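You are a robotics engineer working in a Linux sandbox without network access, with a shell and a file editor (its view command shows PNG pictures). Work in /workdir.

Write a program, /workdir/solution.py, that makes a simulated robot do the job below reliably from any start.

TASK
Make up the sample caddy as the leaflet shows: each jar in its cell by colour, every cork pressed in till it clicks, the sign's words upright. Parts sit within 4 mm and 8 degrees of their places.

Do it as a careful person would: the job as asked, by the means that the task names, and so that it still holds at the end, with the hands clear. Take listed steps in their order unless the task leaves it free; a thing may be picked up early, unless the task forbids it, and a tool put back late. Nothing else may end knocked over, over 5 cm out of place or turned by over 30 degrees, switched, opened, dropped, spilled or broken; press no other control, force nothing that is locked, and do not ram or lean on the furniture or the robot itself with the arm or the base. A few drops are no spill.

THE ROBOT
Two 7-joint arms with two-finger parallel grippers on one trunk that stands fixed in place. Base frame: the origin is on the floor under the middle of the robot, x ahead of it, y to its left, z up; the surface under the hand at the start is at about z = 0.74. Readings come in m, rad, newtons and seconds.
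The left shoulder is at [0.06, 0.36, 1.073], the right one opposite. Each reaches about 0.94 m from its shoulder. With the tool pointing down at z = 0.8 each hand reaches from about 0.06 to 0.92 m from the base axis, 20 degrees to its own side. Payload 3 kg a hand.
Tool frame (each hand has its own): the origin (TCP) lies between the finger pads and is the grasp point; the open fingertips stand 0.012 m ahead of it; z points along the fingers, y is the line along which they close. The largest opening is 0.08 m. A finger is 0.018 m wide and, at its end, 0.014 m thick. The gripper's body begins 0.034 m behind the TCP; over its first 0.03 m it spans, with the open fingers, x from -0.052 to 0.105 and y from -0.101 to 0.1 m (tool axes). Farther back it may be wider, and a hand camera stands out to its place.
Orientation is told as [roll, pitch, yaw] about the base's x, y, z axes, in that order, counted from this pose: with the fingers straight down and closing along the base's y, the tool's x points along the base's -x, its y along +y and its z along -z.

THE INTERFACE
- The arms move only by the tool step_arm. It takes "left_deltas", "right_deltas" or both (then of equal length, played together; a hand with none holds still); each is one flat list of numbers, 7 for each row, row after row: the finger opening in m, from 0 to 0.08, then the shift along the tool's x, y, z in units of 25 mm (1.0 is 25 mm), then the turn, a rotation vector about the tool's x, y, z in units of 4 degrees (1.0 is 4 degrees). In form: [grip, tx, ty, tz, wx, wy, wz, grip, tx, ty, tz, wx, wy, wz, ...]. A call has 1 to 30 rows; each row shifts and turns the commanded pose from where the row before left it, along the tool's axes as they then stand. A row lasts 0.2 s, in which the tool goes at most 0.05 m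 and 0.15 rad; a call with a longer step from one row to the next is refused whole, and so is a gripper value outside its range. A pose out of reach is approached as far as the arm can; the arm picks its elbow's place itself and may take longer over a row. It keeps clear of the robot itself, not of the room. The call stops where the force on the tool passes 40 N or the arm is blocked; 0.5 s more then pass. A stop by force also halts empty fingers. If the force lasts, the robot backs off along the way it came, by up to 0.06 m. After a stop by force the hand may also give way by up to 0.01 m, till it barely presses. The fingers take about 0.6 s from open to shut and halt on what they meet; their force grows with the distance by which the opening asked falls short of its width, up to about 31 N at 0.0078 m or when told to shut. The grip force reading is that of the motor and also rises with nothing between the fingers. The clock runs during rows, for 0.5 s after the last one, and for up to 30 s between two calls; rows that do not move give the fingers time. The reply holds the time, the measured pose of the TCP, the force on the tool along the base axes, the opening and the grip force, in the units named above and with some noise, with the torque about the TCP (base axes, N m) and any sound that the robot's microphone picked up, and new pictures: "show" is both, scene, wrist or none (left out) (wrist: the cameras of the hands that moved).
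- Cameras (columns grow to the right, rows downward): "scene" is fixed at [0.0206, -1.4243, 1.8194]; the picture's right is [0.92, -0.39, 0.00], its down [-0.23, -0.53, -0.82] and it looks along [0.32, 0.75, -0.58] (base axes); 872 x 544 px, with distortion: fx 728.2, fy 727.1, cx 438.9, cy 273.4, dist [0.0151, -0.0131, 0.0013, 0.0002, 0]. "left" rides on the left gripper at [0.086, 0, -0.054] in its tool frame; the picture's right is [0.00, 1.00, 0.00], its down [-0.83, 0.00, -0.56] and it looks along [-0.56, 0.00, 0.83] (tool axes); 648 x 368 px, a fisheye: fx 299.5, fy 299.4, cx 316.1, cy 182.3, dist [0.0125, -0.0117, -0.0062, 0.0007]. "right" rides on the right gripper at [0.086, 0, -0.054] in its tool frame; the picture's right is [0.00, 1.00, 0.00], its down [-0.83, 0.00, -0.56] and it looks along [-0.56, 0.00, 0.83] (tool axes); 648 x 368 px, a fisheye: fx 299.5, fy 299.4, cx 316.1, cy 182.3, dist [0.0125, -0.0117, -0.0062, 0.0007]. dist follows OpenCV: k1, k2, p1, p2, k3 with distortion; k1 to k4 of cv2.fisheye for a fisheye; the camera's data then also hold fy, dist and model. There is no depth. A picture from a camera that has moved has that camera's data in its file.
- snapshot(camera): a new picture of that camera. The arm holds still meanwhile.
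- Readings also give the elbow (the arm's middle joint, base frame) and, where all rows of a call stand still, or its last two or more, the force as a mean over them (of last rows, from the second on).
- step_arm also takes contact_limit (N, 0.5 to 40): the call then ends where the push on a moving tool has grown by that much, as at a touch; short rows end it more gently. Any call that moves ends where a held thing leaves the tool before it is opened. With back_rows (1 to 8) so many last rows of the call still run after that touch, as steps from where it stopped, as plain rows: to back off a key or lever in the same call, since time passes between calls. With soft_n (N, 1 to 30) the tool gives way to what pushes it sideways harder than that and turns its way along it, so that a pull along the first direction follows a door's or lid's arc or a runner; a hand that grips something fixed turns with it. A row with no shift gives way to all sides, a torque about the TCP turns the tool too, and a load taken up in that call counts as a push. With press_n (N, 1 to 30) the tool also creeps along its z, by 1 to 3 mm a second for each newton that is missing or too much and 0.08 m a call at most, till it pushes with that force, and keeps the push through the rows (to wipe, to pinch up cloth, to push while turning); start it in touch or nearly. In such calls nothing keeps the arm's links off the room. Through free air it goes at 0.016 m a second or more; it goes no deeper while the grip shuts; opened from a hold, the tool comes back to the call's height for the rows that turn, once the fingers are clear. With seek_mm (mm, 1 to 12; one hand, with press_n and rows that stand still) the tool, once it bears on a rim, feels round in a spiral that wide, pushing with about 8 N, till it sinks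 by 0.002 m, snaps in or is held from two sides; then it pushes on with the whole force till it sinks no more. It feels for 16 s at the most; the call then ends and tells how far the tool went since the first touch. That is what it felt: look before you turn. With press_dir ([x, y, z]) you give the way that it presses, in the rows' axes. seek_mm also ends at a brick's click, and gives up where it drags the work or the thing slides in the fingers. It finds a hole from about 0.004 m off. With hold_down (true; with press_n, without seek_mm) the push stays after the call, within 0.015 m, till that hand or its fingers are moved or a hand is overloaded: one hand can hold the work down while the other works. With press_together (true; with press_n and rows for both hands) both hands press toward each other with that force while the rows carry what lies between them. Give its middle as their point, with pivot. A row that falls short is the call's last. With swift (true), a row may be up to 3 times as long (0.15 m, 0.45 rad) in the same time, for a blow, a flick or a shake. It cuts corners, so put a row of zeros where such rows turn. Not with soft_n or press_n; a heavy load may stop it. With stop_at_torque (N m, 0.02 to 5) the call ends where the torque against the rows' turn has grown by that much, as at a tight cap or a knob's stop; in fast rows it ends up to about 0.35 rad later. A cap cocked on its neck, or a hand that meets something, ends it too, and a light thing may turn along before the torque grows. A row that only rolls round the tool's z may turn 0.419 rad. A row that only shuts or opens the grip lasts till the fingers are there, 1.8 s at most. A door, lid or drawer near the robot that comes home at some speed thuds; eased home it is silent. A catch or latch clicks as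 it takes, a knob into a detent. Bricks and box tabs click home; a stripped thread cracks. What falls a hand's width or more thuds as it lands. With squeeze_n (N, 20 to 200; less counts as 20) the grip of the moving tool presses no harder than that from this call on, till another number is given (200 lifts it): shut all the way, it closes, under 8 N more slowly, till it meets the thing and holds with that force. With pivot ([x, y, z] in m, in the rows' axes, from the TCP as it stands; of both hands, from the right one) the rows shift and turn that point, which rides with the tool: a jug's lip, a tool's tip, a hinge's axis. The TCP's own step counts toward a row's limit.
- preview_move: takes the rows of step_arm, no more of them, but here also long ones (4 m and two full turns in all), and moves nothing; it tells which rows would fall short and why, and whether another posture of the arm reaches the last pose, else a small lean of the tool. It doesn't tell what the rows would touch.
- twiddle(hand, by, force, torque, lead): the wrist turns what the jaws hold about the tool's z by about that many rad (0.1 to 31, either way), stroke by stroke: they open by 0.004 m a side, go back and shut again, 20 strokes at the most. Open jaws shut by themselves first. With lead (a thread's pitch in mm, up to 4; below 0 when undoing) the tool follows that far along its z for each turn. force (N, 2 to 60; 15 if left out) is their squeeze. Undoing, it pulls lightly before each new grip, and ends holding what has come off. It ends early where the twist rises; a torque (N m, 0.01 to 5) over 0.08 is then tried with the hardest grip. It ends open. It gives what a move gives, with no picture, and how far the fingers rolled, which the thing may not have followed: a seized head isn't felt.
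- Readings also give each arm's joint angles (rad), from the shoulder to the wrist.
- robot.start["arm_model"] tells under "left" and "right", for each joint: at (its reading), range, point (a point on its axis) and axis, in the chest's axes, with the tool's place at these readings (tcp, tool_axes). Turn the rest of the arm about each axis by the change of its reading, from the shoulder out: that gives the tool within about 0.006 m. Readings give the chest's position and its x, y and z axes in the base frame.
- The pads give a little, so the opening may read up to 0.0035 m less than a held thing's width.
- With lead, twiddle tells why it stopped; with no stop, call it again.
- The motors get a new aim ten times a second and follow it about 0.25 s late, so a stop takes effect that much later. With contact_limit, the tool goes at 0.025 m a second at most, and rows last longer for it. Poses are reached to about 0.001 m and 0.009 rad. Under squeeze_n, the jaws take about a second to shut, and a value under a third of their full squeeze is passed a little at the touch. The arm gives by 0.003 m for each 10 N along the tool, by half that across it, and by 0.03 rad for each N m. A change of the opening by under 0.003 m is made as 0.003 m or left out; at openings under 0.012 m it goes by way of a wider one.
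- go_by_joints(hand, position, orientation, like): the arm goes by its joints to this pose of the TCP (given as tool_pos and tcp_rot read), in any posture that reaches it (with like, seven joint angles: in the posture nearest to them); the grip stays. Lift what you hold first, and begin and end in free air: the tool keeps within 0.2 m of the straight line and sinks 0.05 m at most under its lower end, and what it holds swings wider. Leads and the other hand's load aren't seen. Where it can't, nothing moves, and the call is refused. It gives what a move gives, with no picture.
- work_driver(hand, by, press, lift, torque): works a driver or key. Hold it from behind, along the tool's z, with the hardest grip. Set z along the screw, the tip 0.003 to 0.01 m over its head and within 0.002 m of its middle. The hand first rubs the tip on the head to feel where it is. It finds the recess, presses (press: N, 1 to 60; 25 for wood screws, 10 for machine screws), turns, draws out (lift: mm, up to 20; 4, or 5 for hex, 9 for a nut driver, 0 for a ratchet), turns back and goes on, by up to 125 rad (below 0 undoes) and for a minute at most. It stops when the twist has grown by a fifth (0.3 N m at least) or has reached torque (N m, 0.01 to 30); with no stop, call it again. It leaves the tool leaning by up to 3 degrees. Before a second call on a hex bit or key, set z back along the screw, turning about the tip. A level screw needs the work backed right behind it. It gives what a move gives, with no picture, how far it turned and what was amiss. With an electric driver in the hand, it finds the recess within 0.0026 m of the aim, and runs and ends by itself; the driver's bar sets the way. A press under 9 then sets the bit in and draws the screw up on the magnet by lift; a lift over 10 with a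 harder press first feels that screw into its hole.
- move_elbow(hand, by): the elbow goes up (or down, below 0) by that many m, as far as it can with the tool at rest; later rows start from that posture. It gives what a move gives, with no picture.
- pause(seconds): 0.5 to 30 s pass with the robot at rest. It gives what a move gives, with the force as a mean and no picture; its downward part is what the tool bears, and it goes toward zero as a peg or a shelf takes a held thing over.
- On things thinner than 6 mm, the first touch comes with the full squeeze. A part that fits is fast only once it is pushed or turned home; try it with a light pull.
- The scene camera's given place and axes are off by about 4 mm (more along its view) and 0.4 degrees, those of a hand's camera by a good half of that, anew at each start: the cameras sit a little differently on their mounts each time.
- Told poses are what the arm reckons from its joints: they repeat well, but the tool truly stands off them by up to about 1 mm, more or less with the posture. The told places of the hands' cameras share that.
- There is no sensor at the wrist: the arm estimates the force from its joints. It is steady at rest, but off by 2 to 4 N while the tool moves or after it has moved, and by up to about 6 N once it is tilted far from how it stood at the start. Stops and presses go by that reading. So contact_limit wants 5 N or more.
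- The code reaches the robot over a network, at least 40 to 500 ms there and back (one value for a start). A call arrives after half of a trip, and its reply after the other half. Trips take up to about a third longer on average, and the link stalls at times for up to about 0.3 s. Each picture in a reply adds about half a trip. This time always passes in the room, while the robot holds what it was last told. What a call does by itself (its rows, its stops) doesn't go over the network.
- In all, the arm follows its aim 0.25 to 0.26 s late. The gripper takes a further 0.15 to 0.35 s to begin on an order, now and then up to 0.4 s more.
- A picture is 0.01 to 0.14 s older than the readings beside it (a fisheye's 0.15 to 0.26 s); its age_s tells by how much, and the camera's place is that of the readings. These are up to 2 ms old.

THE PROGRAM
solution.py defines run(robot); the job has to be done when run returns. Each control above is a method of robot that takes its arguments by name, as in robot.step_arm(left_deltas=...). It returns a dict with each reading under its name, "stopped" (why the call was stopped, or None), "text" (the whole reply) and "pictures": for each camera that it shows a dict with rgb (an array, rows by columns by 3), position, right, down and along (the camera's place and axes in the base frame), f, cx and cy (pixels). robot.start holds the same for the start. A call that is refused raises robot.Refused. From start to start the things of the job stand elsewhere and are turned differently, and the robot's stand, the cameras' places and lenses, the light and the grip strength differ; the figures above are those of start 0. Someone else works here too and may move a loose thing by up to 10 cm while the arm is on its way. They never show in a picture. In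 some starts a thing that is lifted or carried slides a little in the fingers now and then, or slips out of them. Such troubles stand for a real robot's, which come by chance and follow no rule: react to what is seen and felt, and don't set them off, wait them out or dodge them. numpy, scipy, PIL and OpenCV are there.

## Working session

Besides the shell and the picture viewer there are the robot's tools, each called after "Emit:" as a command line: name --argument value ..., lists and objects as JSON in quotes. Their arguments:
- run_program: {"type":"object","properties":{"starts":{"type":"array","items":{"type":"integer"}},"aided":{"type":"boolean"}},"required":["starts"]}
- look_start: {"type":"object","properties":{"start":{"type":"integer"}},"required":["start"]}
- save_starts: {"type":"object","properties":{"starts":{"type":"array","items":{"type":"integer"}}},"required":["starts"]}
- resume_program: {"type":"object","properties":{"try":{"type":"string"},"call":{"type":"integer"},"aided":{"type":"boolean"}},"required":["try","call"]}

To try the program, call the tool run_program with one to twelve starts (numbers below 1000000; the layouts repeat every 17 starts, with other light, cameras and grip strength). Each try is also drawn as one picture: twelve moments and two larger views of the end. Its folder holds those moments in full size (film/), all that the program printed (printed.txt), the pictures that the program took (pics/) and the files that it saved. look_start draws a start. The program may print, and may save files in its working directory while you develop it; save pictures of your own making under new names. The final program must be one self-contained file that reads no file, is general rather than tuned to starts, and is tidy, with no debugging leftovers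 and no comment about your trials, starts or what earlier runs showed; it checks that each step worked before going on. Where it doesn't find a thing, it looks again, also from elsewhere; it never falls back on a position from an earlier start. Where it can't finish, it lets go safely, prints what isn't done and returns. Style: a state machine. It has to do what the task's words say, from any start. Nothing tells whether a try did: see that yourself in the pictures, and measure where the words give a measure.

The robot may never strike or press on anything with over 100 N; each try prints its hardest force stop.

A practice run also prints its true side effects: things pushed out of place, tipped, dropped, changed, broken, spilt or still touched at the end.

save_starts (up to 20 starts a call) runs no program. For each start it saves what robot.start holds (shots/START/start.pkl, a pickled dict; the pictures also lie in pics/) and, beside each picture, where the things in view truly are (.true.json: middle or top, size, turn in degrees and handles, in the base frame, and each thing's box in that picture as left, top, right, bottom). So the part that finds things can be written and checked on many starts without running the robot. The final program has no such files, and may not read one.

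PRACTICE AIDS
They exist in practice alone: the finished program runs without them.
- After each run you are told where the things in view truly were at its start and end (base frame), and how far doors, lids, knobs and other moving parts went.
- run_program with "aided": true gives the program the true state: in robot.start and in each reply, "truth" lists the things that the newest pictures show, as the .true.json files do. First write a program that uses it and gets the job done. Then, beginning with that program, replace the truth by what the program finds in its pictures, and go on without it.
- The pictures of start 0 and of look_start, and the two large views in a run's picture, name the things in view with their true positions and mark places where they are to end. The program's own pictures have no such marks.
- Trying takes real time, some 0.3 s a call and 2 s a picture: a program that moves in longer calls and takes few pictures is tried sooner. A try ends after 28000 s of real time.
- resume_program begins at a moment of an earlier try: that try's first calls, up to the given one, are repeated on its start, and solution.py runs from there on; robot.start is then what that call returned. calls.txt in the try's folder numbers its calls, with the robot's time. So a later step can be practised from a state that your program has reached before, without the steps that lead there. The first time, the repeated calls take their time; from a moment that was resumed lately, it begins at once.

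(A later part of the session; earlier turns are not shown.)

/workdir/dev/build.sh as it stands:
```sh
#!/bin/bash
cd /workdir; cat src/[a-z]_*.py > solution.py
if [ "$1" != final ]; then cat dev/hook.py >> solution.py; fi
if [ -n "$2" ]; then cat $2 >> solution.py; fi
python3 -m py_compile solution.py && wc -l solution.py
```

```bash
cd /workdir; cat src/h_job.py
```

```text
# ------------------------------------------------------------------ the job

class State(enum.Enum):
    SURVEY = enum.auto()
    BRING_CADDY = enum.auto()
    CALIBRATE = enum.auto()
    FETCH_RACK = enum.auto()
    LIFT_SIGN = enum.auto()
    DIVIDERS = enum.auto()
    JARS = enum.auto()
    CORKS = enum.auto()
    SPOON = enum.auto()
    SIGN = enum.auto()
    RETURN_RACK = enum.auto()
    PARK = enum.auto()
    END = enum.auto()


def cell(colour):
    column, row = CELLS[colour]
    x, y = CAVITY_MIDDLE
    return shift(x + (1 - column) * CELL_PITCH, y + (0.5 - row) * CELL_PITCH, CADDY_FLOOR)


class Part(Thing):
    """A thing that goes into the caddy: its seat there, and how far above it it first meets a rim."""

    def __init__(self, name, shape, seat, entry, in_rack=None):
        super().__init__(name, shape)
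        self.seat, self.entry, self.in_rack = seat, entry, in_rack


class Job:
    WORK_SPOT = (0.43, 0.0)
    RACK_WITHIN = 0.845

    def __init__(self, robot):
        self.rig = Rig(robot)
        self.left, self.right = self.rig.arms
        self.caddy, self.rack = Thing("caddy", CADDY), Thing("rack", RACK)
        middle = shift(*CAVITY_MIDDLE, CADDY_FLOOR)
        self.dividers = [Part("long divider", LONG_DIVIDER, middle, 0.030, shift(0, -0.045, 0))]
        self.dividers += [Part("short divider", SHORT_DIVIDER, middle @ shift(side * CELL_PITCH / 2, 0, 0)
                               @ turn(Z, -90), 0.030, shift(0, y, 0)) for side, y in ((-1, -0.135), (1, -0.09))]
        self.jars = {colour: Part(f"{colour} jar", JAR, cell(colour), 0.040) for colour in CELLS}
        self.corks = {colour: Part(f"cork of the {colour} jar", CORK, cell(colour) @ shift(0, 0, 0.051), 0.009)
                      for colour in CELLS}
        self.spoon = Part("spoon", SPOON, shift(*SPOON_HOLE, CADDY_FLOOR), 0.030, shift(0.15, -0.05, 0))
        self.sign = Part("sign", SIGN, shift(*SLOT_MIDDLE, CADDY_FLOOR), 0.030, np.eye(4))
        self.parts = [*self.dividers, *self.jars.values(), *self.corks.values(), self.spoon, self.sign]
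        self.area, self.room, self.views = None, [], []
        self.rack_home, self.loose_corks = None, []

    def run(self):
        steps = {State.SURVEY: self.survey, State.BRING_CADDY: self.bring_caddy,
                 State.CALIBRATE: self.calibrate, State.FETCH_RACK: self.fetch_rack,
                 State.LIFT_SIGN: self.lift_sign, State.DIVIDERS: self.put_divider,
                 State.JARS: self.put_jar, State.CORKS: self.put_cork, State.SPOON: self.put_spoon,
                 State.SIGN: self.put_sign, State.RETURN_RACK: self.return_rack, State.PARK: self.park_both}
        state = State.SURVEY
        while state is not State.END:
            try:
                state = steps[state]()
            except Trouble as trouble:
                print(f"{state.name}: {trouble}")
                return

    # ---- what stands where

    def bodies(self, *leaving_out):
        """All known things that no hand holds, as (shape, pose) pairs."""
        skip = [*leaving_out, *(arm.load for arm in self.rig.arms)]
        things = [self.caddy, self.rack, *self.parts, *self.loose_corks]
        return [thing.body for thing in things if thing.pose is not None and thing not in skip]

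    def near(self, thing):
        """The bodies that could hide a thing."""
        return [(shape, pose) for shape, pose in self.bodies(thing) if shape.distance(
            apply(inverse(pose), thing.centre[None]))[0] < thing.shape.radius + 0.06]

    def set_caddy(self, pose):
        change = pose @ inverse(self.caddy.pose)
        self.caddy.pose = pose
        for part in self.parts:
            if part.done:
                part.pose = change @ part.pose

    def set_rack(self, pose):
        self.rack.pose = pose
        for part in self.parts:
            if part.in_rack is not None:
                part.pose = pose @ part.in_rack

    def see_caddy(self, views):
        score, pose = settle(CADDY, self.caddy.pose, views, 0.008, (-2, 0, 2), self.near(self.caddy))
        if score < 0.4:
            raise Trouble("the caddy is not where it was")
        self.set_caddy(pose)

    def see_rack(self, views):
        score, pose = settle(RACK, self.rack.pose, views, 0.012, (-3, 0, 3), self.near(self.rack))
        if score < 0.35:
            raise Trouble("the rack is not where it was")
        self.set_rack(pose)

    def see_round(self, thing, views):
        tilts = JAR_TILTS if thing.shape is JAR else CORK_TILTS
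        others = self.near(thing)
        score, pose = best(find_round(thing.shape, tilts, thing.centre, views, 0.012, others))
        if score < 0.45:
            raise Trouble(f"the {thing.name} is not where it was")
        if angle(pose[:3, 2], Z) < 10:
            level = [shift(*apply(pose, thing.shape.centre)[:2], height) for height in (TABLE, BOARD)]
            pose = best(settle(thing.shape, each, views, 0.006, others=others) for each in level)[1]
        thing.pose = pose

    def see_load(self, arm, views):
        """Measures how the load sits in the fingers, in which it can slide and swing."""
        shape, tool = arm.load.shape, arm.pose
        others = self.near(arm.load)
        poses = [tool @ turn(Y, swing) @ arm.hold for swing in (0, -2, 2, -5, 5)]
        offsets = grid((0.004, 0, 0.004), 0.001) @ tool[:3, :3].T
        pose = search(shape, poses, views, offsets, others)[1]
        pose = fit(shape, pose, views, np.array([0.002, 0.0005, 0.002, 0.5, 3, 0.3]), tool[:3, :3], others)
        score = match(shape, pose, views, others=others)[0]
        if score < 0.35:
            raise Trouble(f"the {arm.load.name} is not seen in the hand")
        arm.take(arm.load, inverse(tool) @ pose)

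    # ---- moving about

    def obstacles(self, arm, *leaving_out):
        other = self.rig.other(arm)
        return self.room + self.bodies(*leaving_out) + other.bodies(other.pose)

    def route(self, arm, target):
        """A way up, across and down, no higher than the things in between ask for."""
        obstacles = self.obstacles(arm)
        for floor in (0.795, 0.835, 0.885, 0.92):
            tops = [moved(pose, Z * max(0, floor - lowest(arm.bodies(pose)))) for pose in (arm.aim, target)]
            way = arm.way(tops, 0.02)[len(arm.way(tops[:1], 0.02)) - 1:]
            room = [min(gap(body, obstacles) for body in arm.bodies(pose)) for pose in way]
            if min(room) >= min(0.015, room[0] - 0.002, room[-1] - 0.002):
                break
        return [pose for pose, before in zip(tops + [target], [arm.aim] + tops)
                if pose is target or not np.allclose(pose, before, atol=1e-4)]

    def fly(self, targets, look=False):
        return self.rig.travel({arm: self.route(arm, target) for arm, target in targets.items()}, look)

    def parked(self, arm):
        return tool_pose((0.40, 0.38 * arm.outward, 1.02), -60 * arm.outward)

    def make_room(self, arm):
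        other = self.rig.other(arm)
        if np.linalg.norm(origin(other.aim) - origin(self.parked(other))) > 0.05:
            self.fly({other: self.parked(other)})

    def effort(self, arm, pose):
        return np.linalg.norm(arm.attitude(pose) - arm.attitude(arm.aim))

    def viewpoint(self, arm, point, yaws, distance=0.2, steeps=(27, 40, 52)):
        """A free pose within reach from which the arm's camera has the point well in view."""
        other = self.rig.other(arm)
        obstacles, blockers = self.obstacles(arm), other.bodies(other.pose)
        around = point + grid((0.04, 0.04, 0), 0.02)
        for farther, steep, yaw, aside in itertools.product((0, 0.04, 0.08, 0.13), steeps, yaws, (0, 25, -25)):
            pose = looking_at(point, yaw, distance + farther, steep)
            eye = frame(origin(pose @ arm.camera_in_tool))
            pose = eye @ turn(Z, aside) @ inverse(eye) @ pose
            if (arm.reaches(pose) and arm.imagined_view(pose, blockers).shows(around).mean() > 0.75
                    and min(gap(body, obstacles) for body in arm.bodies(pose)) > 0.03):
                return pose
        raise Trouble(f"the {arm.side} hand finds no place to look from")

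    def look_at(self, arm, point, yaws=(0, 30, -30), distance=0.2):
        return self.fly({arm: self.viewpoint(arm, point, yaws, distance)}, look=True)

    def look_over(self, xs=(0.48, 0.70), height=1.0):
        """Both cameras sweep the table."""
        views = []
        for x, y in ((xs[0], 0.12), (xs[1], 0.12), (xs[1], 0.40), (xs[0], 0.40)):
            views += self.rig.travel({self.left: [tool_pose((x, y, height), 0, 12, 180)],
                                      self.right: [tool_pose((x, y - 0.54, height), 0, 12, 180)]}, look=True)
        return views

    # ---- taking and putting

    def can_grasp(self, arm, grasp, opening, thing, least=0.002):
        obstacles = self.obstacles(arm, thing)
        return arm.reaches(grasp, backed(grasp), moved(grasp, 0.04 * Z)) and all(
            gap(arm.bodies(backed(grasp, back), opening)[0], obstacles) > least for back in (0, 0.02, 0.05))

    def close_on(self, arm, thing, grasp, widths):
        """Goes from nearby onto the grasp and shuts the fingers."""
        arm.go(backed(grasp, 0.03))
        if not arm.creep(grasp):
            raise Trouble(f"the fingers met something on their way to the {thing.name}")
        arm.jaws(0.0)
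        if not widths[0] < arm.width < widths[1]:
            raise Trouble(f"the fingers did not close on the {thing.name}")
        hold = inverse(arm.pose) @ thing.pose
        arm.take(thing, hold if thing in (self.caddy, self.rack) else centred_hold(thing.shape, hold))

    def lift(self, arm, height):
        if not arm.creep(moved(arm.aim, height * Z), 15):
            raise Trouble(f"the {arm.load.name} does not come free")

    def take_from_rack(self, part, grip, widths, lift):
        arm = self.right
        arm.opening = 0.03
        self.see_rack(self.look_at(arm, part.centre))
        self.see_rack(self.fly({arm: backed(part.pose @ grip)}, look=True))
        self.close_on(arm, part, part.pose @ grip, widths)
        if lift:
            part.in_rack = None
            self.lift(arm, lift)

    def take_round(self, arm, thing):
        opening = thing.shape.width + 0.016
        for _ in range(4):
            grip = self.choose_round_grip(arm, thing, opening)
            before = thing.pose
            arm.opening = 0.08
            self.see_round(thing, self.fly({arm: backed(thing.pose @ grip)}, look=True))
            if angle(thing.pose[:3, 2], before[:3, 2]) < 12:
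                swing = turn(unit(np.cross(before[:3, 2], thing.pose[:3, 2])), angle(before[:3, 2], thing.pose[:3, 2]))
                thing.pose = placed(swing @ before, origin(thing.pose))
                if self.can_grasp(arm, thing.pose @ grip, opening, thing, 0.0005):
                    arm.opening = opening
                    self.close_on(arm, thing, thing.pose @ grip, (0.024, 0.045))
                    return
        raise Trouble(f"no grip on the {thing.name}")

    def choose_round_grip(self, arm, thing, opening):
        grips = round_grips(thing.shape, thing.pose)
        if angle(thing.pose[:3, 2], Z) < 40:
            usual = -45 * arm.outward
            grips.sort(key=lambda grip: angle(grip[:3, 2], -Z)
                       + 0.04 * abs(wrapped(heading(-(thing.pose @ grip)[:3, 0]) - usual)))
        for least in (0.006, 0.002):
            for grip in grips:
                if self.can_grasp(arm, thing.pose @ grip, opening, thing, least):
                    return grip
        raise Trouble(f"the {thing.name} is out of reach")

    def hand_over_sign(self, taker):
        giver = self.rig.other(taker)
        self.fly({taker: self.parked(taker)})
        self.fly({giver: shift(0.46, 0, 0.90) @ turn(Z, -90) @ inverse(giver.hold)})
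        taker.opening = 0.03
        views = self.look_at(taker, self.sign.centre, [-yaw * taker.outward for yaw in (45, 30, 60)])
        self.see_load(giver, views + [self.rig.view(giver)])
        grasp = self.sign.pose @ self.sign_grip(taker)
        taker.go(backed(grasp, 0.1))
        self.close_on(taker, self.sign, grasp, (0.001, 0.005))
        giver.release(0.03)
        giver.go(backed(giver.aim))

    @staticmethod
    def sign_grip(arm):
        return face_grip((-0.03 * arm.outward, 0, SIGN.height - 0.008), 90 - 90 * arm.outward, -30)

    def seat_of(self, arm, part):
        """The part's seat in the caddy; a round part is turned so that the hand has the most room."""
        if part.shape not in (JAR, CORK):
            return part.seat
        obstacles = self.obstacles(arm, part, *[jar for jar in self.jars.values() if part.shape is CORK
                                                and np.allclose(jar.seat[:2, 3], part.seat[:2, 3])])
        options = []
        for spin in range(0, 360, 15):
            seat = part.seat @ turn(Z, spin)
            tool = self.caddy.pose @ seat @ inverse(arm.hold)
            if arm.reaches(tool, moved(tool, 0.06 * Z)):
                room = gap(arm.bodies(tool, arm.width + 0.008)[0], obstacles)
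                options.append((min(room, 0.003) - 0.0003 * self.effort(arm, tool), seat))
        return best(options)[1]

    def line_up(self, arm, part, watched):
        """Brings the held part just over its seat and gives the tool's pose with the part home."""
        seat = self.seat_of(arm, part)
        views = self.fly({arm: self.caddy.pose @ shift(0, 0, part.entry + 0.03) @ seat @ inverse(arm.hold)},
                         look=True)
        self.see_caddy(views)
        if watched:
            watcher = self.rig.other(arm)
            normal = heading(part.pose[:3, 1])
            yaws = [yaw for yaw in (normal + off for off in (-45, 45, 135, -135, -30, 30, -60, 60))
                    if math.sin(math.radians(yaw)) * watcher.outward < 0]
            yaws.sort(key=lambda yaw: math.cos(math.radians(yaw)) < 0)
            point = apply(part.pose, (0, 0, 0.01))
            view, = self.fly({watcher: self.viewpoint(watcher, point, yaws, 0.22, (52, 40))}, look=True)
            seen = fit(CADDY, self.caddy.pose, [view], np.array([0.001] * 3 + [0.1] * 3), others=self.near(self.caddy))
            view.camera = self.caddy.pose @ inverse(seen) @ view.camera
            views.append(view)
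        self.see_load(arm, views)
        home = self.caddy.pose @ seat @ inverse(arm.hold)
        for above in (0.012, 0.007, 0.003):
            arm.steer(moved(home, Z * (part.entry + above)))
        return home

    def sink(self, arm, home, left_over=0.0):
        """Lowers the held part until it is no more than `left_over` above its seat."""
        def height():
            return origin(arm.pose)[2] - origin(home)[2]
        arm.creep(moved(arm.aim, Z * (left_over - height() - 0.001)), 6)
        if height() > left_over + 0.003:
            arm.press(10, seek_mm=3)
        if height() > left_over + 0.003:
            raise Trouble(f"the {arm.load.name} does not go in")

    def let_go(self, arm, part):
        arm.release(arm.width + 0.01)
        part.done = True
        arm.go(moved(arm.aim, 0.05 * Z))

    def tamp(self, arm, part, force):
        """Presses on a part's top with shut fingers; gives the top's height over its due one, and any click."""
        top = apply(self.caddy.pose @ part.seat, (0, 0, part.shape.height))
        top[:2] = apply(part.pose, (0, 0, part.shape.height))[:2]
        over = tool_pose(top + 0.012 * Z, heading(-arm.aim[:3, 0]))
        arm.go(moved(over, Z * 0.035))
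        arm.jaws(0.0)
        arm.creep(moved(over, Z * -0.002), 6)
        clicked = arm.press(force, rows=8)
        height = origin(arm.pose)[2] - origin(over)[2]
        arm.go(moved(over, Z * 0.04))
        return height, clicked

    # ---- the states

    def survey(self):
        self.views = self.look_over()
        self.area = find_table(self.views)
        (score, rack), (_, board) = find_boards(self.views, self.area)
        self.set_rack(rack)
        self.rack_home = rack
        self.room = find_room(self.views, self.area, origin(rack)[0] + 0.015) + [(JAR_BOARD, board)]
        self.caddy.pose = find_caddy(self.views, self.area)[1]
        for colour, jar in self.jars.items():
            jar.pose = find_jar(colour, self.views, self.area)[1]
        return State.BRING_CADDY

    def bring_caddy(self):
        spots = free_spots(self.views, (0.30, 0.56, -0.32, 0.32), (0.09, 0.125), self.WORK_SPOT)
        if not len(spots):
            spots = free_spots(self.views, (0.30, 0.56, -0.36, 0.36), (0.075, 0.11), self.WORK_SPOT)
        goal = frame(spots[0]) @ turn(Z, -90)
        options = []
        for arm, wall, flip, tilt in itertools.product(self.rig.arms, (-0.060, 0.0525), (0, 180), (0, 15, -15)):
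            grip = face_grip((0.008, wall, CADDY_TOP - 0.008), flip, tilt)
            if arm.reaches(goal @ grip) and self.can_grasp(arm, self.caddy.pose @ grip, 0.05, self.caddy):
                options.append((-abs(tilt) - 100 * max(0.68, arm.stretch(self.caddy.pose @ grip))
                                - 0.01 * arm.wrist_turn(goal @ grip), (arm, grip)))
        arm, grip = best(options)[1]
        self.make_room(arm)
        arm.opening = 0.05
        self.see_caddy(self.fly({arm: backed(self.caddy.pose @ grip, 0.09)}, look=True))
        self.close_on(arm, self.caddy, self.caddy.pose @ grip, (0.006, 0.028))
        start, end = arm.aim, goal @ inverse(arm.hold)
        obstacles = self.bodies()
        for height in (0.042, 0.08):
            across = moved(start, origin(goal) - origin(self.caddy.pose))
            route = [moved(pose, height * Z) for pose in (start, across, end)]
            if min(gap((CADDY, pose @ arm.hold), obstacles) for pose in arm.way(route, 0.02)[3:]) > 0.008:
                break
        arm.creep(route[0], 30)
        self.rig.play({arm: arm.way(route[1:] + [moved(end, 0.012 * Z)], 0.025)})
        arm.creep(moved(end, -0.001 * Z), 14)
        arm.release(0.05)
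        arm.go(backed(arm.aim))
        self.caddy.pose = goal
        return State.CALIBRATE

    def calibrate(self):
        for arm in sorted(self.rig.arms, key=lambda each: np.linalg.norm(origin(each.aim) - self.caddy.centre)):
            self.make_room(arm)
            arm.opening = 0.08
            views = []
            for yaw in (150, 75, -10):
                pose = looking_at(apply(self.caddy.pose, (0, 0, CADDY_TOP)), -yaw * arm.outward, 0.17)
                views += self.fly({arm: pose}, look=True)
            self.see_caddy(views)
            arm.mount, self.caddy.pose = fit_mount(CADDY, self.caddy.pose, views)
        return State.FETCH_RACK

    def fetch_rack(self):
        self.make_room(self.right)
        if origin(self.rack.pose)[0] > self.RACK_WITHIN:
            handle = self.dividers[1]
            self.take_from_rack(handle, face_grip((0, 0, 0.033), 180), (0.001, 0.005), 0)
            pull = X * (self.RACK_WITHIN - 0.01 - origin(self.rack.pose)[0])
            if not self.right.creep(moved(self.right.aim, pull), 20):
                raise Trouble("the rack does not slide")
            self.right.release(0.03)
            self.set_rack(moved(self.rack.pose, pull))
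            self.right.go(backed(self.right.aim))
        return State.LIFT_SIGN

    def lift_sign(self):
        self.take_from_rack(self.sign, self.sign_grip(self.right), (0.001, 0.005), 0.035)
        self.hand_over_sign(self.left)
        self.make_room(self.right)
        return State.DIVIDERS

    def put_divider(self):
        part = next((each for each in self.dividers if not each.done), None)
        if part is None:
            self.hand_over_sign(self.right)
            return State.JARS
        arm = self.right
        self.take_from_rack(part, face_grip((0, 0, 0.037), 180), (0.001, 0.005), 0.02)
        home = self.line_up(arm, part, watched=True)
        self.sink(arm, home, 0.0 if part.shape is LONG_DIVIDER else 0.017)
        self.let_go(arm, part)
        part.pose = self.caddy.pose @ part.seat
        if self.tamp(arm, part, 10)[0] > 0.002:
            raise Trouble(f"the {part.name} is not down")
        return State.DIVIDERS

    def put_jar(self):
        part = next((each for each in self.jars.values() if not each.done), None)
        if part is None:
            self.hand_over_sign(self.left)
            return State.CORKS
        arm = self.left
        self.make_room(arm)
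        self.take_round(arm, part)
        if angle(arm.hold[:3, 2], -Z) > 25:
            self.stand_up(arm, part)
            return State.JARS
        home = self.line_up(arm, part, watched=False)
        self.sink(arm, home)
        self.let_go(arm, part)
        return State.JARS

    def stand_up(self, arm, thing):
        """Sets the held jar or cork down on a free spot, as nearly upright as the hand can get it."""
        spots = free_spots(self.views, (0.32, 0.62, -0.5, 0.5), (0.035, 0.035), (0.45, 0.27 * arm.outward))
        obstacles = self.obstacles(arm)
        spots = [spot for spot in spots[::7][:150] if gap((JAR, frame(spot)), self.bodies()) > 0.045][:4]
        swing = arm.hold[:3, 2]
        upright = math.degrees(math.atan2(swing[0], -swing[2]))
        for short, spot, yaw in itertools.product(range(0, int(abs(upright)) + 5, 5), spots, range(-180, 180, 30)):
            tool = turn(Z, yaw) @ turn(Y, 180 + upright - np.sign(upright) * short)
            load = tool @ arm.hold
            tool = moved(tool, spot - apply(load, thing.shape.centre) * (1, 1, 0) - Z * lowest([(thing.shape, load)]))
            if arm.reaches(tool, backed(tool)) and gap(arm.bodies(tool, arm.width + 0.012)[0], obstacles) > 0.003:
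                break
        else:
            raise Trouble(f"no place to stand the {thing.name} up")
        self.fly({arm: moved(tool, 0.015 * Z)})
        arm.creep(moved(tool, -0.001 * Z), 6)
        arm.release(arm.width + 0.012)
        arm.go(backed(arm.aim, 0.07))
        thing.pose = frame(spot)

    def put_cork(self):
        colour = next((colour for colour, cork in self.corks.items() if not cork.done), None)
        if colour is None:
            return State.SPOON
        arm, part = self.right, self.corks[colour]
        self.make_room(arm)
        if part.pose is None:
            if not self.loose_corks:
                views = []
                arm.opening = 0.08
                for x, y in ((0.50, -0.02), (0.72, -0.02), (0.76, -0.36), (0.50, -0.36)):
                    views += self.fly({arm: tool_pose((x, y, 0.96), 0, 8, 180)}, look=True)
                found = find_corks(views, (*self.area[:3], 0.3), self.bodies())
                self.loose_corks = [Thing("cork", CORK, pose) for score, pose in found if score > 0.45]
            part.pose = self.loose_corks.pop(0).pose
        self.take_round(arm, part)
        if angle(arm.hold[:3, 2], -Z) > 15:
            self.stand_up(arm, part)
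            return State.CORKS
        jar = self.jars[colour]
        part.seat = inverse(self.caddy.pose) @ shift(*jar.centre[:2], TABLE + CADDY_FLOOR + 0.051)
        home = self.line_up(arm, part, watched=False)
        arm.creep(moved(arm.aim, Z * -0.012), 6)
        clicked = arm.press(25, seek_mm=3)
        self.let_go(arm, part)
        if not clicked:
            self.tamp(arm, part, 30)
        return State.CORKS

    def put_spoon(self):
        arm, part = self.right, self.spoon
        self.take_from_rack(part, face_grip((0, 0, 0.094), 180), (0.003, 0.013), 0.035)
        home = self.line_up(arm, part, watched=True)
        self.sink(arm, home, 0.008)
        self.let_go(arm, part)
        return State.SIGN

    def put_sign(self):
        arm, part = self.left, self.sign
        self.make_room(arm)
        home = self.line_up(arm, part, watched=True)
        self.sink(arm, home, 0.012)
        self.let_go(arm, part)
        return State.RETURN_RACK

    def return_rack(self):
        return State.PARK

    def park_both(self):
        self.fly({arm: self.parked(arm) for arm in self.rig.arms})
        return State.END


def run(robot):
    Job(robot).run()
```

```bash
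cd /workdir; cat dev/hook.py dev/rec.py dev/fake.py dev/vz.py dev/lay.py
```

```text
# ---- dev hook (appended to the program while developing)
import sys, os, time, traceback
sys.path.insert(0,'/workdir/dev')
from rec import Rec
_LOG=[None]; _T0=time.process_time(); _J=[None]
def log(*a):
    j=_J[0]; r=j.rig.robot if j else None
    s='[%3d %5.1f c%.0f] '%(getattr(r,'n',0), j.rig.reply['time_s'] if j else 0, time.process_time()-_T0)+' '.join(str(x) for x in a)
    _LOG[0].write(s+'\n'); _LOG[0].flush()
def _f(v,n=1): return '['+' '.join('%.*f'%(n,x) for x in np.ravel(v))+']'
def _p(P): return 'None' if P is None else _f(origin(P)*1000)+' tilt %.1f yaw %.1f'%(angle(P[:3,2],Z),heading(P[:,0]))
def _true(thing):
    j=_J[0]; key={'caddy':'caddy','jar':'jar','cork':'cork','spoon':'spoon','sign':'sign','divider':'divider'}
    k=[v for kk,v in key.items() if kk in thing.name.split(' of ')[0]]
    tr=[t for t in j.rig.reply.get('truth',[]) if k and k[0] in t['name']]
    if not tr: return ''
    t=min(tr,key=lambda t:np.linalg.norm(thing.centre-t['centre'])); d=(thing.centre-t['centre'])*1000
    return ' | vs truth %s tilt %s yaw %s'%(_f(d),t['tilt'],t['yaw']) if np.linalg.norm(d)<40 else ''
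def _wrap(owner,name,after=None,before=None):
    f=getattr(owner,name) if not isinstance(owner,dict) else owner[name]
    def g(*a,**k):
        c=before(*a,**k) if before else None
        r=f(*a,**k)
        if after: after(r,c,*a,**k)
        return r
    if isinstance(owner,dict): owner[name]=g
    else: setattr(owner,name,g)
def _play(r,c,rig,ways,look=False,**o):
    t=rig.reply; ex=[l for l in t['text'].split('\n') if not l.startswith(('time_s','left_','right_','chest','left joints','right joints','pictures','stops so far'))]
    for arm,w in ways.items():
        log('  play',arm.side[0],len(w),'L' if look else '',{k:v for k,v in o.items() if k!='press_dir'} or '',_f(origin(arm.pose)*1000),'err',_f((origin(arm.pose)-origin(arm.aim))*1000),_f(np.degrees(rotation_vector(arm.pose[:3,:3]@arm.aim[:3,:3].T)),2),'w %.1f'%(arm.width*1000),'F',t[arm.side+'_ft_force'],_true(arm.load) if arm.load else '')
    if ex: log('    TEXT',ex)
_wrap(Rig,'play',_play)
_wrap(globals(),'settle',lambda r,c,shape,pose,*a,**k: log('    settle %.2f'%r[0],_p(r[1]),'moved',_f((origin(r[1])-origin(pose))*1000)))
_wrap(globals(),'find_round',lambda r,c,*a,**k: log('    round',_f([x[0] for x in r],2),_p(best(r)[1])))
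_wrap(globals(),'fit_mount',lambda r,c,*a,**k: log('    mount',_f(origin(r[0])*1000,2),_f(np.degrees(rotation_vector(r[0][:3,:3])),2),_p(r[1])))
_wrap(globals(),'find_corks',lambda r,c,*a,**k: [log('    cork %.2f'%s,_p(P)) for s,P in r])
def _sl(r,c,j,arm,views,*a,**k):
    d=inverse(c); log('  see_load',arm.load.name,'score %.2f'%match(*arm.load.body,views,others=j.near(arm.load))[0],'slid',_f((apply(arm.hold,arm.load.shape.centre)-apply(c,arm.load.shape.centre))*1000),_f(np.degrees(rotation_vector((arm.hold@d)[:3,:3]))),_true(arm.load))
_wrap(Job,'see_load',_sl,lambda j,arm,*a,**k: arm.hold)
_wrap(Job,'see_round',lambda r,c,j,t,*a,**k: log('  see_round',t.name,_p(t.pose),_true(t)))
_wrap(Job,'see_caddy',lambda r,c,j,*a,**k: log('  see_caddy',_true(j.caddy)))
for _n in ('tamp','stand_up','hand_over_sign','sink'):
    if hasattr(Job,_n): _wrap(Job,_n,lambda r,c,*a,_n=_n,**k: log('  <',_n,r),lambda *a,_n=_n,**k: log('  >',_n))
for _n in ('survey','bring_caddy','calibrate','fetch_rack','lift_sign','put_divider','put_jar','put_cork','put_spoon','put_sign','return_rack','park_both','recover','inspect'):
    if hasattr(Job,_n): _wrap(Job,_n,None,lambda *a,_n=_n: log('==',_n))
_ti=Trouble.__init__
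def _tinit(s,*a): log('TROUBLE',*a); _ti(s,*a)
Trouble.__init__=_tinit
def run(robot,logfile='log.txt'):
    _LOG[0]=open(logfile,'w')
    j=Job(Rec(robot) if logfile=='log.txt' else robot); _J[0]=j
    try: j.run()
    except Exception:
        log(traceback.format_exc()); print('EXC',traceback.format_exc().splitlines()[-1][:200])
    log('END')
"""dev only: records replies so that a run can be replayed offline"""
import pickle, time, cv2, numpy as np
def pack(r):
    r=dict(r)
    if r.get('pictures'):
        r['pictures']={k:{**v,'rgb':cv2.imencode('.png',np.asarray(v['rgb']),[cv2.IMWRITE_PNG_COMPRESSION,1])[1]} for k,v in r['pictures'].items()}
    return r
def unpack(r):
    r=dict(r)
    if r.get('pictures'):
        r['pictures']={k:{**v,'rgb':cv2.imdecode(v['rgb'],1)} for k,v in r['pictures'].items()}
    return r
class Rec:
    def __init__(s,robot):
        s._r=robot; s.start=robot.start; s.Refused=robot.Refused; s._f=open('log.pkl','wb'); s.n=0; s.last=robot.start
        pickle.dump(('start',{},pack(robot.start),time.time()),s._f); s._f.flush()
    def __getattr__(s,name):
        f=getattr(s._r,name)
        def call(**kw):
            try: r=f(**kw)
            except s.Refused as e:
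                pickle.dump((name,kw,{'refused':str(e)},time.time()),s._f); s._f.flush(); raise
            s.n+=1; s.last=r
            pickle.dump((name,kw,pack(r),time.time()),s._f); s._f.flush()
            return r
        return call
def load(run):
    out=[]
    with open(run+'/log.pkl','rb') as f:
        while True:
            try: out.append(pickle.load(f))
            except EOFError: return out
"""dev: a kinematic stand-in that replays recorded survey pictures, to catch errors before a run"""
import sys; sys.path.insert(0,'/workdir/dev')
from rec import load,unpack
class Done(BaseException): pass
class Replay:
    class Refused(Exception): pass
    def __init__(s,run,upto=None):
        s.L=load(run); s.start=unpack(s.L[0][2]); s.n=0; s.upto=upto or len(s.L)-1
    def __getattr__(s,name):
        def call(**kw):
            if s.n>=s.upto: raise Done()
            s.n+=1; n,k,r,t=s.L[s.n]
            if n!=name: print('replay diverged at',s.n,n,name); raise Done()
            if 'refused' in r: raise s.Refused(r['refused'])
            return unpack(r)
        return call
def replay(run,upto=None,src=None,extra=None,logfile='/tmp/replay.txt'):
    g={'__name__':'sol'}; src=src or '/workdir/solution.py'
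    exec(compile(open(src).read(),src,'exec'),g)
    if extra: extra(g)
    try: g['run'](Replay(run,upto),logfile)
    except Done: pass
    return g
import sys,glob,os,time
sys.path.insert(0,'/workdir'); sys.path.insert(0,'/workdir/dev')
os.environ['OPENBLAS_NUM_THREADS']='1'
for f in sorted(glob.glob('/workdir/src/[a-z]_*.py')): exec(compile(open(f).read(),f,'exec'))
from rec import load,unpack
from mont import mont
np.set_printoptions(precision=4,suppress=True,linewidth=160)
def tpose(r,h): return frame(r[h+'_tool_pos'],Rotation.from_euler('xyz',r[h+'_tcp_rot']).as_matrix()@np.diag([-1.,1,-1]))
def views_of(r,mounts=None):
    r=unpack(r); bl=[(hand_shape(round(r[h+'_gripper_width']*1000)),tpose(r,h)) for h in ('left','right')]
    out=[]
    for h in ('left','right'):
        if h in (r.get('pictures') or {}):
            v=View(r['pictures'][h],np.eye(4) if mounts is None else mounts[h],bl); v.side=h; v.tool=tpose(r,h); out.append(v)
    return out
def draw(view,things,scale=2,crop=None,gain=1.3,others=(),rot=True):
    im=cv2.resize(np.clip(view.rgb[:,:,::-1]*gain,0,255).astype(np.uint8),None,fx=scale,fy=scale,interpolation=cv2.INTER_CUBIC)
    allp=[]
    for shape,pose in things:
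        px=view.edges_of(shape,pose,others)[1]; allp.append(px)
        for u in px: cv2.circle(im,tuple(int(x*16) for x in (u+.5)*scale-.5),12,(255,255,0),-1,16,4)
    if crop:
        c=view.project(apply(things[0][1],things[0][0].centre)[None])[0]
        w,h=crop if isinstance(crop,tuple) else (crop,crop)
        im=cv2.getRectSubPix(im,(int(w*scale),int(h*scale)),tuple(float(x) for x in np.round(c*scale)))
    return cv2.rotate(im,cv2.ROTATE_180) if rot else im
def truths(L,i=None):
    out={}
    for l in (L[:5] if i is None else [L[i]]):
        for t in l[2].get('truth',[]):
            if not any(n==t['name'] and np.linalg.norm(np.subtract(c,t['centre']))<.01 for n,c in out): out[(t['name'],tuple(t['centre']))]=t
    return list(out.values())
def ortho(view,z,xr,yr,res=.001,gain=1.2):
    xs=np.arange(xr[1],xr[0],-res); ys=np.arange(yr[1],yr[0],-res)
    P=np.stack(np.meshgrid(xs,ys,[z],indexing='ij'),-1)[:,:,0]
    return np.clip(sample(view.rgb[:,:,::-1].copy(),view.project(P))*gain,0,255).astype(np.uint8)
import json,glob,numpy as np,cv2,sys
sys.path.insert(0,'/workdir')
from mont import mont
def truth(s):
    out={}
    for c in ('scene','left','right'):
        d=json.load(open(f'/workdir/shots/{s}/pics/000_{c}.true.json'))
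        for t in (d if isinstance(d,list) else d.get('things',d)): out[(t['name'],tuple(t['centre']))]=t
    return list(out.values())
if __name__=='__main__':
  ims=[]
  for s in range(17):
    im=np.full((300,480,3),255,np.uint8)
    P=lambda x,y:(int((0.65-y)*400-20),int((1.05-x)*400))
    for x in np.arange(.4,1.01,.1): cv2.line(im,P(x,.7),P(x,-.7),(230,230,230))
    for y in np.arange(-.5,.61,.1): cv2.line(im,P(.3,y),P(1.1,y),(230,230,230) if abs(y)>.01 else (150,150,150))
    j=0
    for t in truth(s):
        c=t['centre']; n=t['name']; a=np.radians(t['yaw'])
        if 'jar' in n:
            col=[(0,160,0),(0,220,220),(0,0,220),(160,0,160),(0,140,255),(220,80,0)][j%6]; j+=1
            cv2.circle(im,P(*c[:2]),9,col,-1 if t['tilt']<5 else 2)
        elif 'cork' in n: cv2.circle(im,P(*c[:2]),6,(60,110,160),-1 if t['tilt']<5 else 1); 
        else:
            u=np.array([np.cos(a),np.sin(a)])*t['size'][0]/2; v=np.array([-np.sin(a),np.cos(a)])*t['size'][1]/2
            q=[np.array(c[:2])+i*u+k*v for i,k in ((1,1),(1,-1),(-1,-1),(-1,1))]
            cv2.polylines(im,[np.array([P(*p) for p in q])],True,(0,0,0),1)
            if 'caddy' in n: cv2.circle(im,P(*(np.array(c[:2])+u*.82)),2,(0,0,255),-1)
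        if t['tilt']>5: cv2.putText(im,str(t['tilt']),P(c[0],c[1]-.025),0,.35,(0,0,255))
    cv2.putText(im,str(s),(5,290),0,.7,(0,0,0),2); cv2.rectangle(im,(0,0),(479,299),(0,0,0))
    ims.append(im)
  mont(ims,'/workdir/v/a.png',4,0.95,['']*17)
```

```bash
cd /workdir; bash dev/build.sh; ls runs; ls runs/007_start17; cat mont.py
```

```text
1509 solution.py
002_start15
003_start15
004_start15
005_start9
006_start16
006_start9
007_start17
007_start18
007_start22
007_start27
calls.txt
film
film.png
log.pkl
pics
printed.txt
solution.py
import sys, cv2, numpy as np
def mont(files, out, cols=2, scale=1.0, labels=None):
    ims=[cv2.imread(f) if isinstance(f,str) else f for f in files]
    ims=[cv2.resize(i,None,fx=scale,fy=scale,interpolation=cv2.INTER_CUBIC if scale>1 else cv2.INTER_AREA) for i in ims]
    h=max(i.shape[0] for i in ims); w=max(i.shape[1] for i in ims)
    rows=(len(ims)+cols-1)//cols
    M=np.zeros((rows*h,cols*w,3),np.uint8)
    for k,i in enumerate(ims):
        i=i.copy()
        lab=labels[k] if labels else (files[k][-28:] if isinstance(files[k],str) else str(k))
        cv2.putText(i,lab,(3,14),0,0.45,(0,255,255),1)
        M[(k//cols)*h:(k//cols)*h+i.shape[0],(k%cols)*w:(k%cols)*w+i.shape[1]]=i
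    cv2.imwrite(out,M)
if __name__=='__main__':
    mont(sys.argv[4:],sys.argv[1],int(sys.argv[2]),float(sys.argv[3]))
```

Emit:
run_program --starts '[2,3]' --aided true

```text
start 2: the program ran to its end; ended at 84 s after 30 calls; force stops 0; side effects: caddy header is still touched; picture: runs/008_start2/film.png
truly, at the start (base frame, m): sample caddy middle [0.662, 0.06, 0.762], turned 152.0 degrees; long divider middle [0.791, -0.172, 0.768], turned -90.0 degrees; short divider middle [0.746, -0.172, 0.768], turned -90.0 degrees; short divider middle [0.701, -0.172, 0.768], turned -90.0 degrees; sample jar middle [0.57, 0.373, 0.778], turned 122.0 degrees; sample jar middle [0.821, 0.401, 0.778], turned 174.0 degrees; sample jar middle [0.641, 0.448, 0.778], turned -90.0 degrees; sample jar middle [0.795, 0.268, 0.778], turned 177.0 degrees; sample jar middle [0.667, 0.215, 0.778], turned 78.0 degrees; sample jar middle [0.748, 0.333, 0.778], turned 79.0 degrees; sample spoon middle [0.786, -0.322, 0.802], turned -90.0 degrees; header sign middle [0.836, -0.172, 0.805], turned -90.0 degrees; cork stopper middle [0.394, -0.05, 0.751], turned 69.0 degrees; cork stopper middle [0.482, -0.058, 0.751], turned 15.0 degrees; cork stopper middle [0.68, -0.368, 0.759], turned 34.0 degrees; cork stopper middle [0.541, -0.302, 0.759], turned 156.0 degrees
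truly, at the end (base frame, m): sample caddy middle [0.431, 0.099, 0.762], turned -90.0 degrees; long divider middle [0.791, -0.172, 0.768], turned -90.0 degrees; short divider middle [0.746, -0.172, 0.768], turned -90.0 degrees; short divider middle [0.701, -0.172, 0.768], turned -90.0 degrees; sample jar middle [0.57, 0.373, 0.778], turned 122.0 degrees; sample jar middle [0.821, 0.401, 0.778], turned 174.0 degrees; sample jar middle [0.641, 0.448, 0.778], turned -90.0 degrees; sample jar middle [0.795, 0.268, 0.778], turned 177.0 degrees; sample jar middle [0.667, 0.215, 0.778], turned 78.0 degrees; sample jar middle [0.748, 0.333, 0.778], turned 79.0 degrees; sample spoon middle [0.786, -0.322, 0.802], turned -90.0 degrees; header sign middle [0.462, 0.002, 0.958], turned -90.0 degrees; cork stopper middle [0.394, -0.05, 0.751], turned 69.0 degrees; cork stopper middle [0.482, -0.058, 0.751], turned 15.0 degrees; cork stopper middle [0.68, -0.368, 0.759], turned 34.0 degrees; cork stopper middle [0.541, -0.302, 0.759], turned 156.0 degrees
LIFT_SIGN: the left hand finds no place to look from

start 3: the program ran to its end; ended at 101 s after 38 calls; force stops 0; side effects: caddy header is still touched; picture: runs/008_start3/film.png
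truly, at the start (base frame, m): sample caddy middle [0.746, 0.068, 0.762], turned -90.0 degrees; long divider middle [0.841, -0.172, 0.768], turned -90.0 degrees; short divider middle [0.796, -0.172, 0.768], turned -90.0 degrees; short divider middle [0.751, -0.172, 0.768], turned -90.0 degrees; sample jar middle [0.601, 0.3, 0.778], turned -156.0 degrees; sample jar middle [0.832, 0.408, 0.778], turned -32.0 degrees; sample jar middle [0.606, 0.407, 0.778], turned 59.0 degrees; sample jar middle [0.785, 0.21, 0.778], turned 33.0 degrees; sample jar middle [0.62, 0.225, 0.778], turned -146.0 degrees; sample jar middle [0.826, 0.296, 0.778], turned -149.0 degrees; sample spoon middle [0.836, -0.322, 0.802], turned -90.0 degrees; header sign middle [0.886, -0.172, 0.805], turned -90.0 degrees; cork stopper middle [0.637, 0.077, 0.751], turned 49.0 degrees; cork stopper middle [0.893, -0.395, 0.751], turned 105.0 degrees; cork stopper middle [0.704, -0.348, 0.759], turned -79.0 degrees; cork stopper middle [0.677, -0.074, 0.759], turned -165.0 degrees
truly, at the end (base frame, m): sample caddy middle [0.428, 0.0, 0.762], turned -90.0 degrees; long divider middle [0.791, -0.171, 0.768], turned -90.0 degrees; short divider middle [0.746, -0.172, 0.768], turned -90.0 degrees; short divider middle [0.7, -0.171, 0.768], turned -90.0 degrees; sample jar middle [0.601, 0.3, 0.778], turned -156.0 degrees; sample jar middle [0.832, 0.408, 0.778], turned -32.0 degrees; sample jar middle [0.606, 0.407, 0.778], turned 59.0 degrees; sample jar middle [0.785, 0.21, 0.778], turned 33.0 degrees; sample jar middle [0.62, 0.225, 0.778], turned -146.0 degrees; sample jar middle [0.826, 0.296, 0.778], turned -149.0 degrees; sample spoon middle [0.788, -0.321, 0.802], turned -89.0 degrees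; header sign middle [0.459, -0.002, 0.958], turned -90.0 degrees; cork stopper middle [0.637, 0.077, 0.751], turned 49.0 degrees; cork stopper middle [0.893, -0.395, 0.751], turned 105.0 degrees; cork stopper middle [0.656, -0.348, 0.759], turned -78.0 degrees; cork stopper middle [0.627, -0.074, 0.759], turned -165.0 degrees
LIFT_SIGN: the left hand finds no place to look from
```

```bash
cd /workdir; cut -c1-230 runs/008_start3/log.txt
```

```text
[  0   0.0 c0] == survey
[  1   2.5 c0]   play l 4 L  [480.1 119.8 999.9] err [0.1 -0.2 -0.1] [-0.11 -0.08 0.02] w 79.9 F [-1.4, -1.1, -0.4] 
[  1   2.5 c0]   play r 8 L  [479.9 -420.5 999.7] err [-0.1 -0.5 -0.3] [0.00 -0.03 0.06] w 79.9 F [0.8, 1.4, 0.6] 
[  2   4.8 c0]   play l 6 L  [700.7 119.7 999.6] err [0.7 -0.3 -0.4] [-0.11 -0.08 0.02] w 79.9 F [0.4, 0.6, -0.7] 
[  2   4.8 c0]   play r 6 L  [700.6 -420.2 999.2] err [0.6 -0.2 -0.8] [-0.11 0.09 0.08] w 79.9 F [1.8, 1.0, -0.2] 
[  3   7.6 c0]   play l 8 L  [700.4 399.5 1000.3] err [0.4 -0.5 0.3] [-0.11 -0.20 0.02] w 79.9 F [0.0, -1.0, 0.6] 
[  3   7.6 c0]   play r 8 L  [700.2 -139.8 999.7] err [0.2 0.2 -0.3] [-0.11 -0.03 0.08] w 79.9 F [-0.1, 0.7, -1.4] 
[  4  10.1 c0]   play l 6 L  [479.9 399.5 1000.5] err [-0.1 -0.5 0.5] [-0.11 -0.20 0.02] w 79.9 F [0.2, 0.7, 0.5] 
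[  4  10.1 c0]   play r 6 L  [480.0 -140.4 999.8] err [0.0 -0.4 -0.2] [-0.11 -0.08 0.20] w 79.9 F [1.0, 0.3, -0.4] 
[  4  10.1 c1]     settle 0.82 [881.9 -173.4 748.0] tilt 0.0 yaw -90.1 moved [1.9 -8.4 0.0]
[  4  10.1 c1]     settle 0.68 [883.8 -173.8 748.0] tilt 0.0 yaw -90.4 moved [1.9 -0.5 0.0]
[  4  10.1 c2]     settle 0.69 [878.9 404.8 748.0] tilt 0.0 yaw -90.2 moved [-1.1 -5.2 0.0]
[  4  10.1 c2]     settle 0.35 [876.8 405.1 748.0] tilt 0.0 yaw -90.1 moved [-2.1 0.3 0.0]
[  4  10.1 c3]     settle 0.75 [741.7 67.4 740.0] tilt 0.0 yaw -89.9 moved [-0.8 -0.6 0.0]
[  4  10.1 c4]     round [0.77 0.56 0.34] [604.6 406.5 747.6] tilt 1.6 yaw -0.0
[  4  10.1 c4]     round [0.70 0.53 0.38] [827.5 405.5 748.1] tilt 1.3 yaw -0.0
[  4  10.1 c5]     round [0.72 0.54 0.28] [597.4 299.3 745.9] tilt 1.5 yaw 0.0
[  4  10.1 c5]     round [0.68 0.47 0.34] [824.9 293.0 748.3] tilt 0.9 yaw 0.0
[  4  10.1 c6]     round [0.76 0.54 0.32] [617.4 224.2 746.7] tilt 0.5 yaw 0.0
[  4  10.1 c6]     round [0.59 0.45 0.24] [780.9 207.9 747.5] tilt 0.5 yaw -0.0
[  4  10.1 c6] == bring_caddy
[  5  18.9 c6]   play l 10   [400.0 379.4 1020.4] err [0.0 -0.6 0.4] [-0.06 0.10 -0.22] w 79.9 F [0.9, 0.7, -0.8] 
[  6  22.7 c7]   play r 14 L  [681.4 58.3 865.6] err [-0.3 -1.0 -0.4] [-0.11 -0.11 -0.15] w 50.0 F [1.3, 0.8, -1.1] 
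[  6  22.7 c7]     settle 0.87 [746.8 68.6 740.0] tilt 0.0 yaw -90.2 moved [5.1 1.2 0.0]
[  6  22.7 c7]   see_caddy  | vs truth [0.8 0.6 0.0] tilt 0 yaw -90.0
[  7  24.0 c7]   play r 2   [686.6 59.9 806.6] err [-0.2 -0.9 0.6] [-0.11 -0.17 0.06] w 50.0 F [0.9, 0.6, 1.1] 
[  8  25.9 c7]   play r 4  {'contact_limit': 9} [686.4 60.6 776.2] err [-0.4 -0.2 0.2] [-0.11 -0.17 0.06] w 50.0 F [-0.9, 0.9, -0.5] 
[  9  27.4 c7]   play r 1   [686.0 60.3 776.0] err [-0.8 -0.5 0.0] [-0.11 0.00 0.18] w 10.1 F [-3.1, 1.0, -0.9] 
[ 10  30.6 c7]   play r 5  {'contact_limit': 30} [686.8 60.0 817.9] err [-0.0 -0.8 -0.1] [0.11 0.17 0.06] w 10.1 F [0.6, 0.8, -12.2]  | vs truth [0.6 0.2 0.8] tilt 1 yaw -90.0
[ 11  34.5 c7]   play r 16   [369.0 -9.0 787.6] err [-0.2 -0.5 -0.4] [-0.00 0.23 0.01] w 10.1 F [0.6, 0.5, -10.9]  | vs truth [0.8 0.5 0.4] tilt 1 yaw -90.0
[ 12  35.7 c7]   play r 2  {'contact_limit': 14} [368.3 -8.1 776.2] err [-0.9 0.4 1.2] [0.00 -0.17 0.01] w 10.1 F [0.4, -1.8, -8.5]  | vs truth [1.2 0.4 0.4] tilt 0 yaw -90.0
[ 13  37.1 c7]   play r 1   [369.1 -8.5 775.0] err [-0.1 -0.0 0.0] [0.00 -0.17 0.01] w 50.0 F [0.4, -1.1, -0.4] 
[ 14  38.1 c7]   play r 2   [369.6 -8.6 835.3] err [0.4 -0.3 0.3] [0.00 -0.17 -0.11] w 50.0 F [-0.6, 0.5, -0.6] 
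[ 14  38.1 c7] == calibrate
[ 15  41.8 c7]   play r 10 L  [421.4 4.7 882.1] err [-1.0 0.3 0.6] [0.09 0.15 -0.11] w 79.9 F [-0.7, 1.3, -0.9] 
[ 16  45.2 c7]   play r 12 L  [431.5 8.5 881.3] err [-0.8 -0.0 -0.2] [0.11 -0.03 0.17] w 79.9 F [-0.1, 0.1, -0.3] 
[ 17  48.8 c7]   play r 13 L  [438.0 -1.3 881.6] err [-0.7 0.2 0.1] [0.08 -0.19 -0.03] w 79.9 F [0.0, 0.6, -0.7] 
[ 17  48.8 c7]     settle 0.87 [429.5 0.8 740.0] tilt 0.0 yaw -90.0 moved [-0.5 0.8 0.0]
[ 17  48.8 c7]   see_caddy  | vs truth [1.5 0.8 0.0] tilt 0 yaw -90.0
[ 17  48.8 c7]     mount [0.35 -0.04 -1.00] [-0.10 0.06 0.03] [429.2 0.8 740.0] tilt 0.0 yaw -90.0
[ 18  52.2 c7]   play r 12   [399.6 -380.1 1020.4] err [-0.4 -0.1 0.4] [0.21 0.14 0.22] w 79.9 F [-1.1, 0.9, -0.7] 
[ 19  55.9 c7]   play l 14 L  [421.1 -4.5 881.1] err [-0.5 -0.9 -0.4] [0.11 -0.20 -0.00] w 79.9 F [-0.7, 0.5, -0.6] 
[ 20  59.3 c7]   play l 12 L  [431.8 -7.9 880.9] err [0.3 -0.2 -0.6] [-0.03 0.11 0.11] w 79.9 F [-1.1, 1.3, 0.4] 
[ 21  62.9 c7]   play l 13 L  [437.5 2.4 881.1] err [-0.4 0.1 -0.4] [-0.23 -0.04 -0.20] w 79.9 F [-1.0, 1.9, -0.5] 
[ 21  62.9 c7]     settle 0.69 [426.6 0.1 740.0] tilt 0.0 yaw -89.5 moved [-2.6 -0.7 0.0]
[ 21  62.9 c7]   see_caddy  | vs truth [-1.4 0.1 0.0] tilt 0 yaw -90.0
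[ 21  62.9 c7]     mount [1.61 1.17 -1.84] [-0.21 -0.19 -0.16] [427.2 -0.3 740.0] tilt 0.0 yaw -89.9
[ 21  62.9 c7] == fetch_rack
[ 22  66.3 c7]   play l 12   [399.3 380.3 1019.4] err [-0.7 0.3 -0.6] [-0.19 -0.24 0.13] w 79.9 F [-1.0, 1.5, -0.8] 
[ 23  69.7 c8]   play r 12 L  [743.2 -172.2 892.0] err [-0.8 0.8 -0.2] [0.00 -0.17 0.11] w 30.2 F [-0.2, 1.8, -0.8] 
[ 23  69.7 c8]     settle 0.68 [885.6 -171.1 748.0] tilt 0.0 yaw -90.2 moved [1.8 2.7 0.0]
[ 24  73.6 c8]   play r 14 L  [750.1 -170.6 842.4] err [-0.5 0.1 1.4] [-0.17 0.00 0.17] w 30.2 F [0.1, 2.1, -0.7] 
[ 24  73.6 c8]     settle 0.62 [885.6 -171.8 748.0] tilt 0.0 yaw -90.1 moved [0.0 -0.7 0.0]
[ 25  74.6 c8]   play r 1   [750.1 -171.7 812.1] err [-0.5 -0.2 1.1] [-0.17 0.00 0.13] w 30.2 F [0.1, 0.7, -0.9] 
[ 26  76.4 c8]   play r 4  {'contact_limit': 9} [750.0 -171.3 782.1] err [-0.6 0.2 1.1] [-0.17 0.00 0.13] w 30.2 F [-0.4, 1.5, -0.3] 
[ 27  77.7 c8]   play r 1   [750.1 -171.4 782.1] err [-0.5 0.1 1.1] [-0.29 0.00 0.19] w 2.5 F [0.2, 1.1, -0.5] 
[ 28  80.4 c8]   play r 6  {'contact_limit': 20} [700.0 -171.4 782.7] err [-0.0 0.1 1.7] [-0.29 -0.11 0.30] w 2.5 F [3.0, 1.1, -0.5]  | vs truth [0.0 0.5 -0.4] tilt 0 yaw -90.0
[ 29  81.7 c8]   play r 1   [700.0 -171.0 781.7] err [-0.0 0.5 0.7] [-0.11 0.23 0.13] w 29.5 F [-0.3, 0.3, -1.6] 
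[ 30  82.8 c8]   play r 2   [699.7 -171.1 841.7] err [-0.3 0.4 0.7] [-0.00 -0.11 0.24] w 29.5 F [0.0, 0.7, -1.3] 
[ 30  82.8 c8] == lift_sign
[ 31  86.5 c8]   play r 14 L  [829.8 -171.4 930.2] err [-0.4 0.4 0.5] [0.11 -0.11 0.17] w 29.5 F [0.9, 1.5, -1.4] 
[ 31  86.5 c8]     settle 0.60 [835.8 -170.1 748.0] tilt 0.0 yaw -89.9 moved [0.8 1.7 0.0]
[ 32  90.5 c8]   play r 15 L  [836.0 -229.6 907.8] err [0.1 0.5 0.8] [0.02 0.10 -0.01] w 29.5 F [-0.7, 0.8, 0.4] 
[ 32  90.5 c8]     settle 0.57 [837.3 -170.4 748.0] tilt 0.0 yaw -89.7 moved [1.5 -0.3 0.0]
[ 33  91.5 c8]   play r 1   [837.5 -215.3 883.1] err [-0.1 0.1 2.1] [0.02 -0.05 0.21] w 29.5 F [0.0, 1.0, 0.9] 
[ 34  93.4 c8]   play r 4  {'contact_limit': 9} [836.9 -199.9 855.5] err [-0.6 0.5 0.5] [0.02 0.00 0.18] w 29.5 F [0.5, 0.6, -0.9] 
[ 35  94.7 c8]   play r 1   [836.7 -200.1 855.6] err [-0.8 0.3 0.6] [0.02 0.10 0.12] w 2.5 F [-0.2, 0.6, -0.5] 
[ 36  96.7 c8]   play r 4  {'contact_limit': 15} [836.6 -200.5 891.2] err [-0.9 -0.1 1.2] [0.02 0.00 0.18] w 2.5 F [-1.3, 0.8, -2.1]  | vs truth [0.3 1.2 0.1] tilt 0 yaw -90.0
[ 36  96.7 c8]   > hand_over_sign
[ 37  97.6 c8]   play l 1   [399.8 379.9 1019.5] err [-0.2 -0.1 -0.5] [-0.14 -0.21 0.18] w 79.9 F [-1.4, 0.1, 0.4] 
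[ 38 101.0 c8]   play r 13   [459.2 -30.2 1008.0] err [-0.8 -0.5 0.4] [0.06 -0.20 0.30] w 2.5 F [0.7, 2.2, -1.5]  | vs truth [0.2 1.6 -0.1] tilt 0 yaw -90.0
[ 38 101.0 c8] TROUBLE the left hand finds no place to look from
[ 38 101.0 c8] END
```

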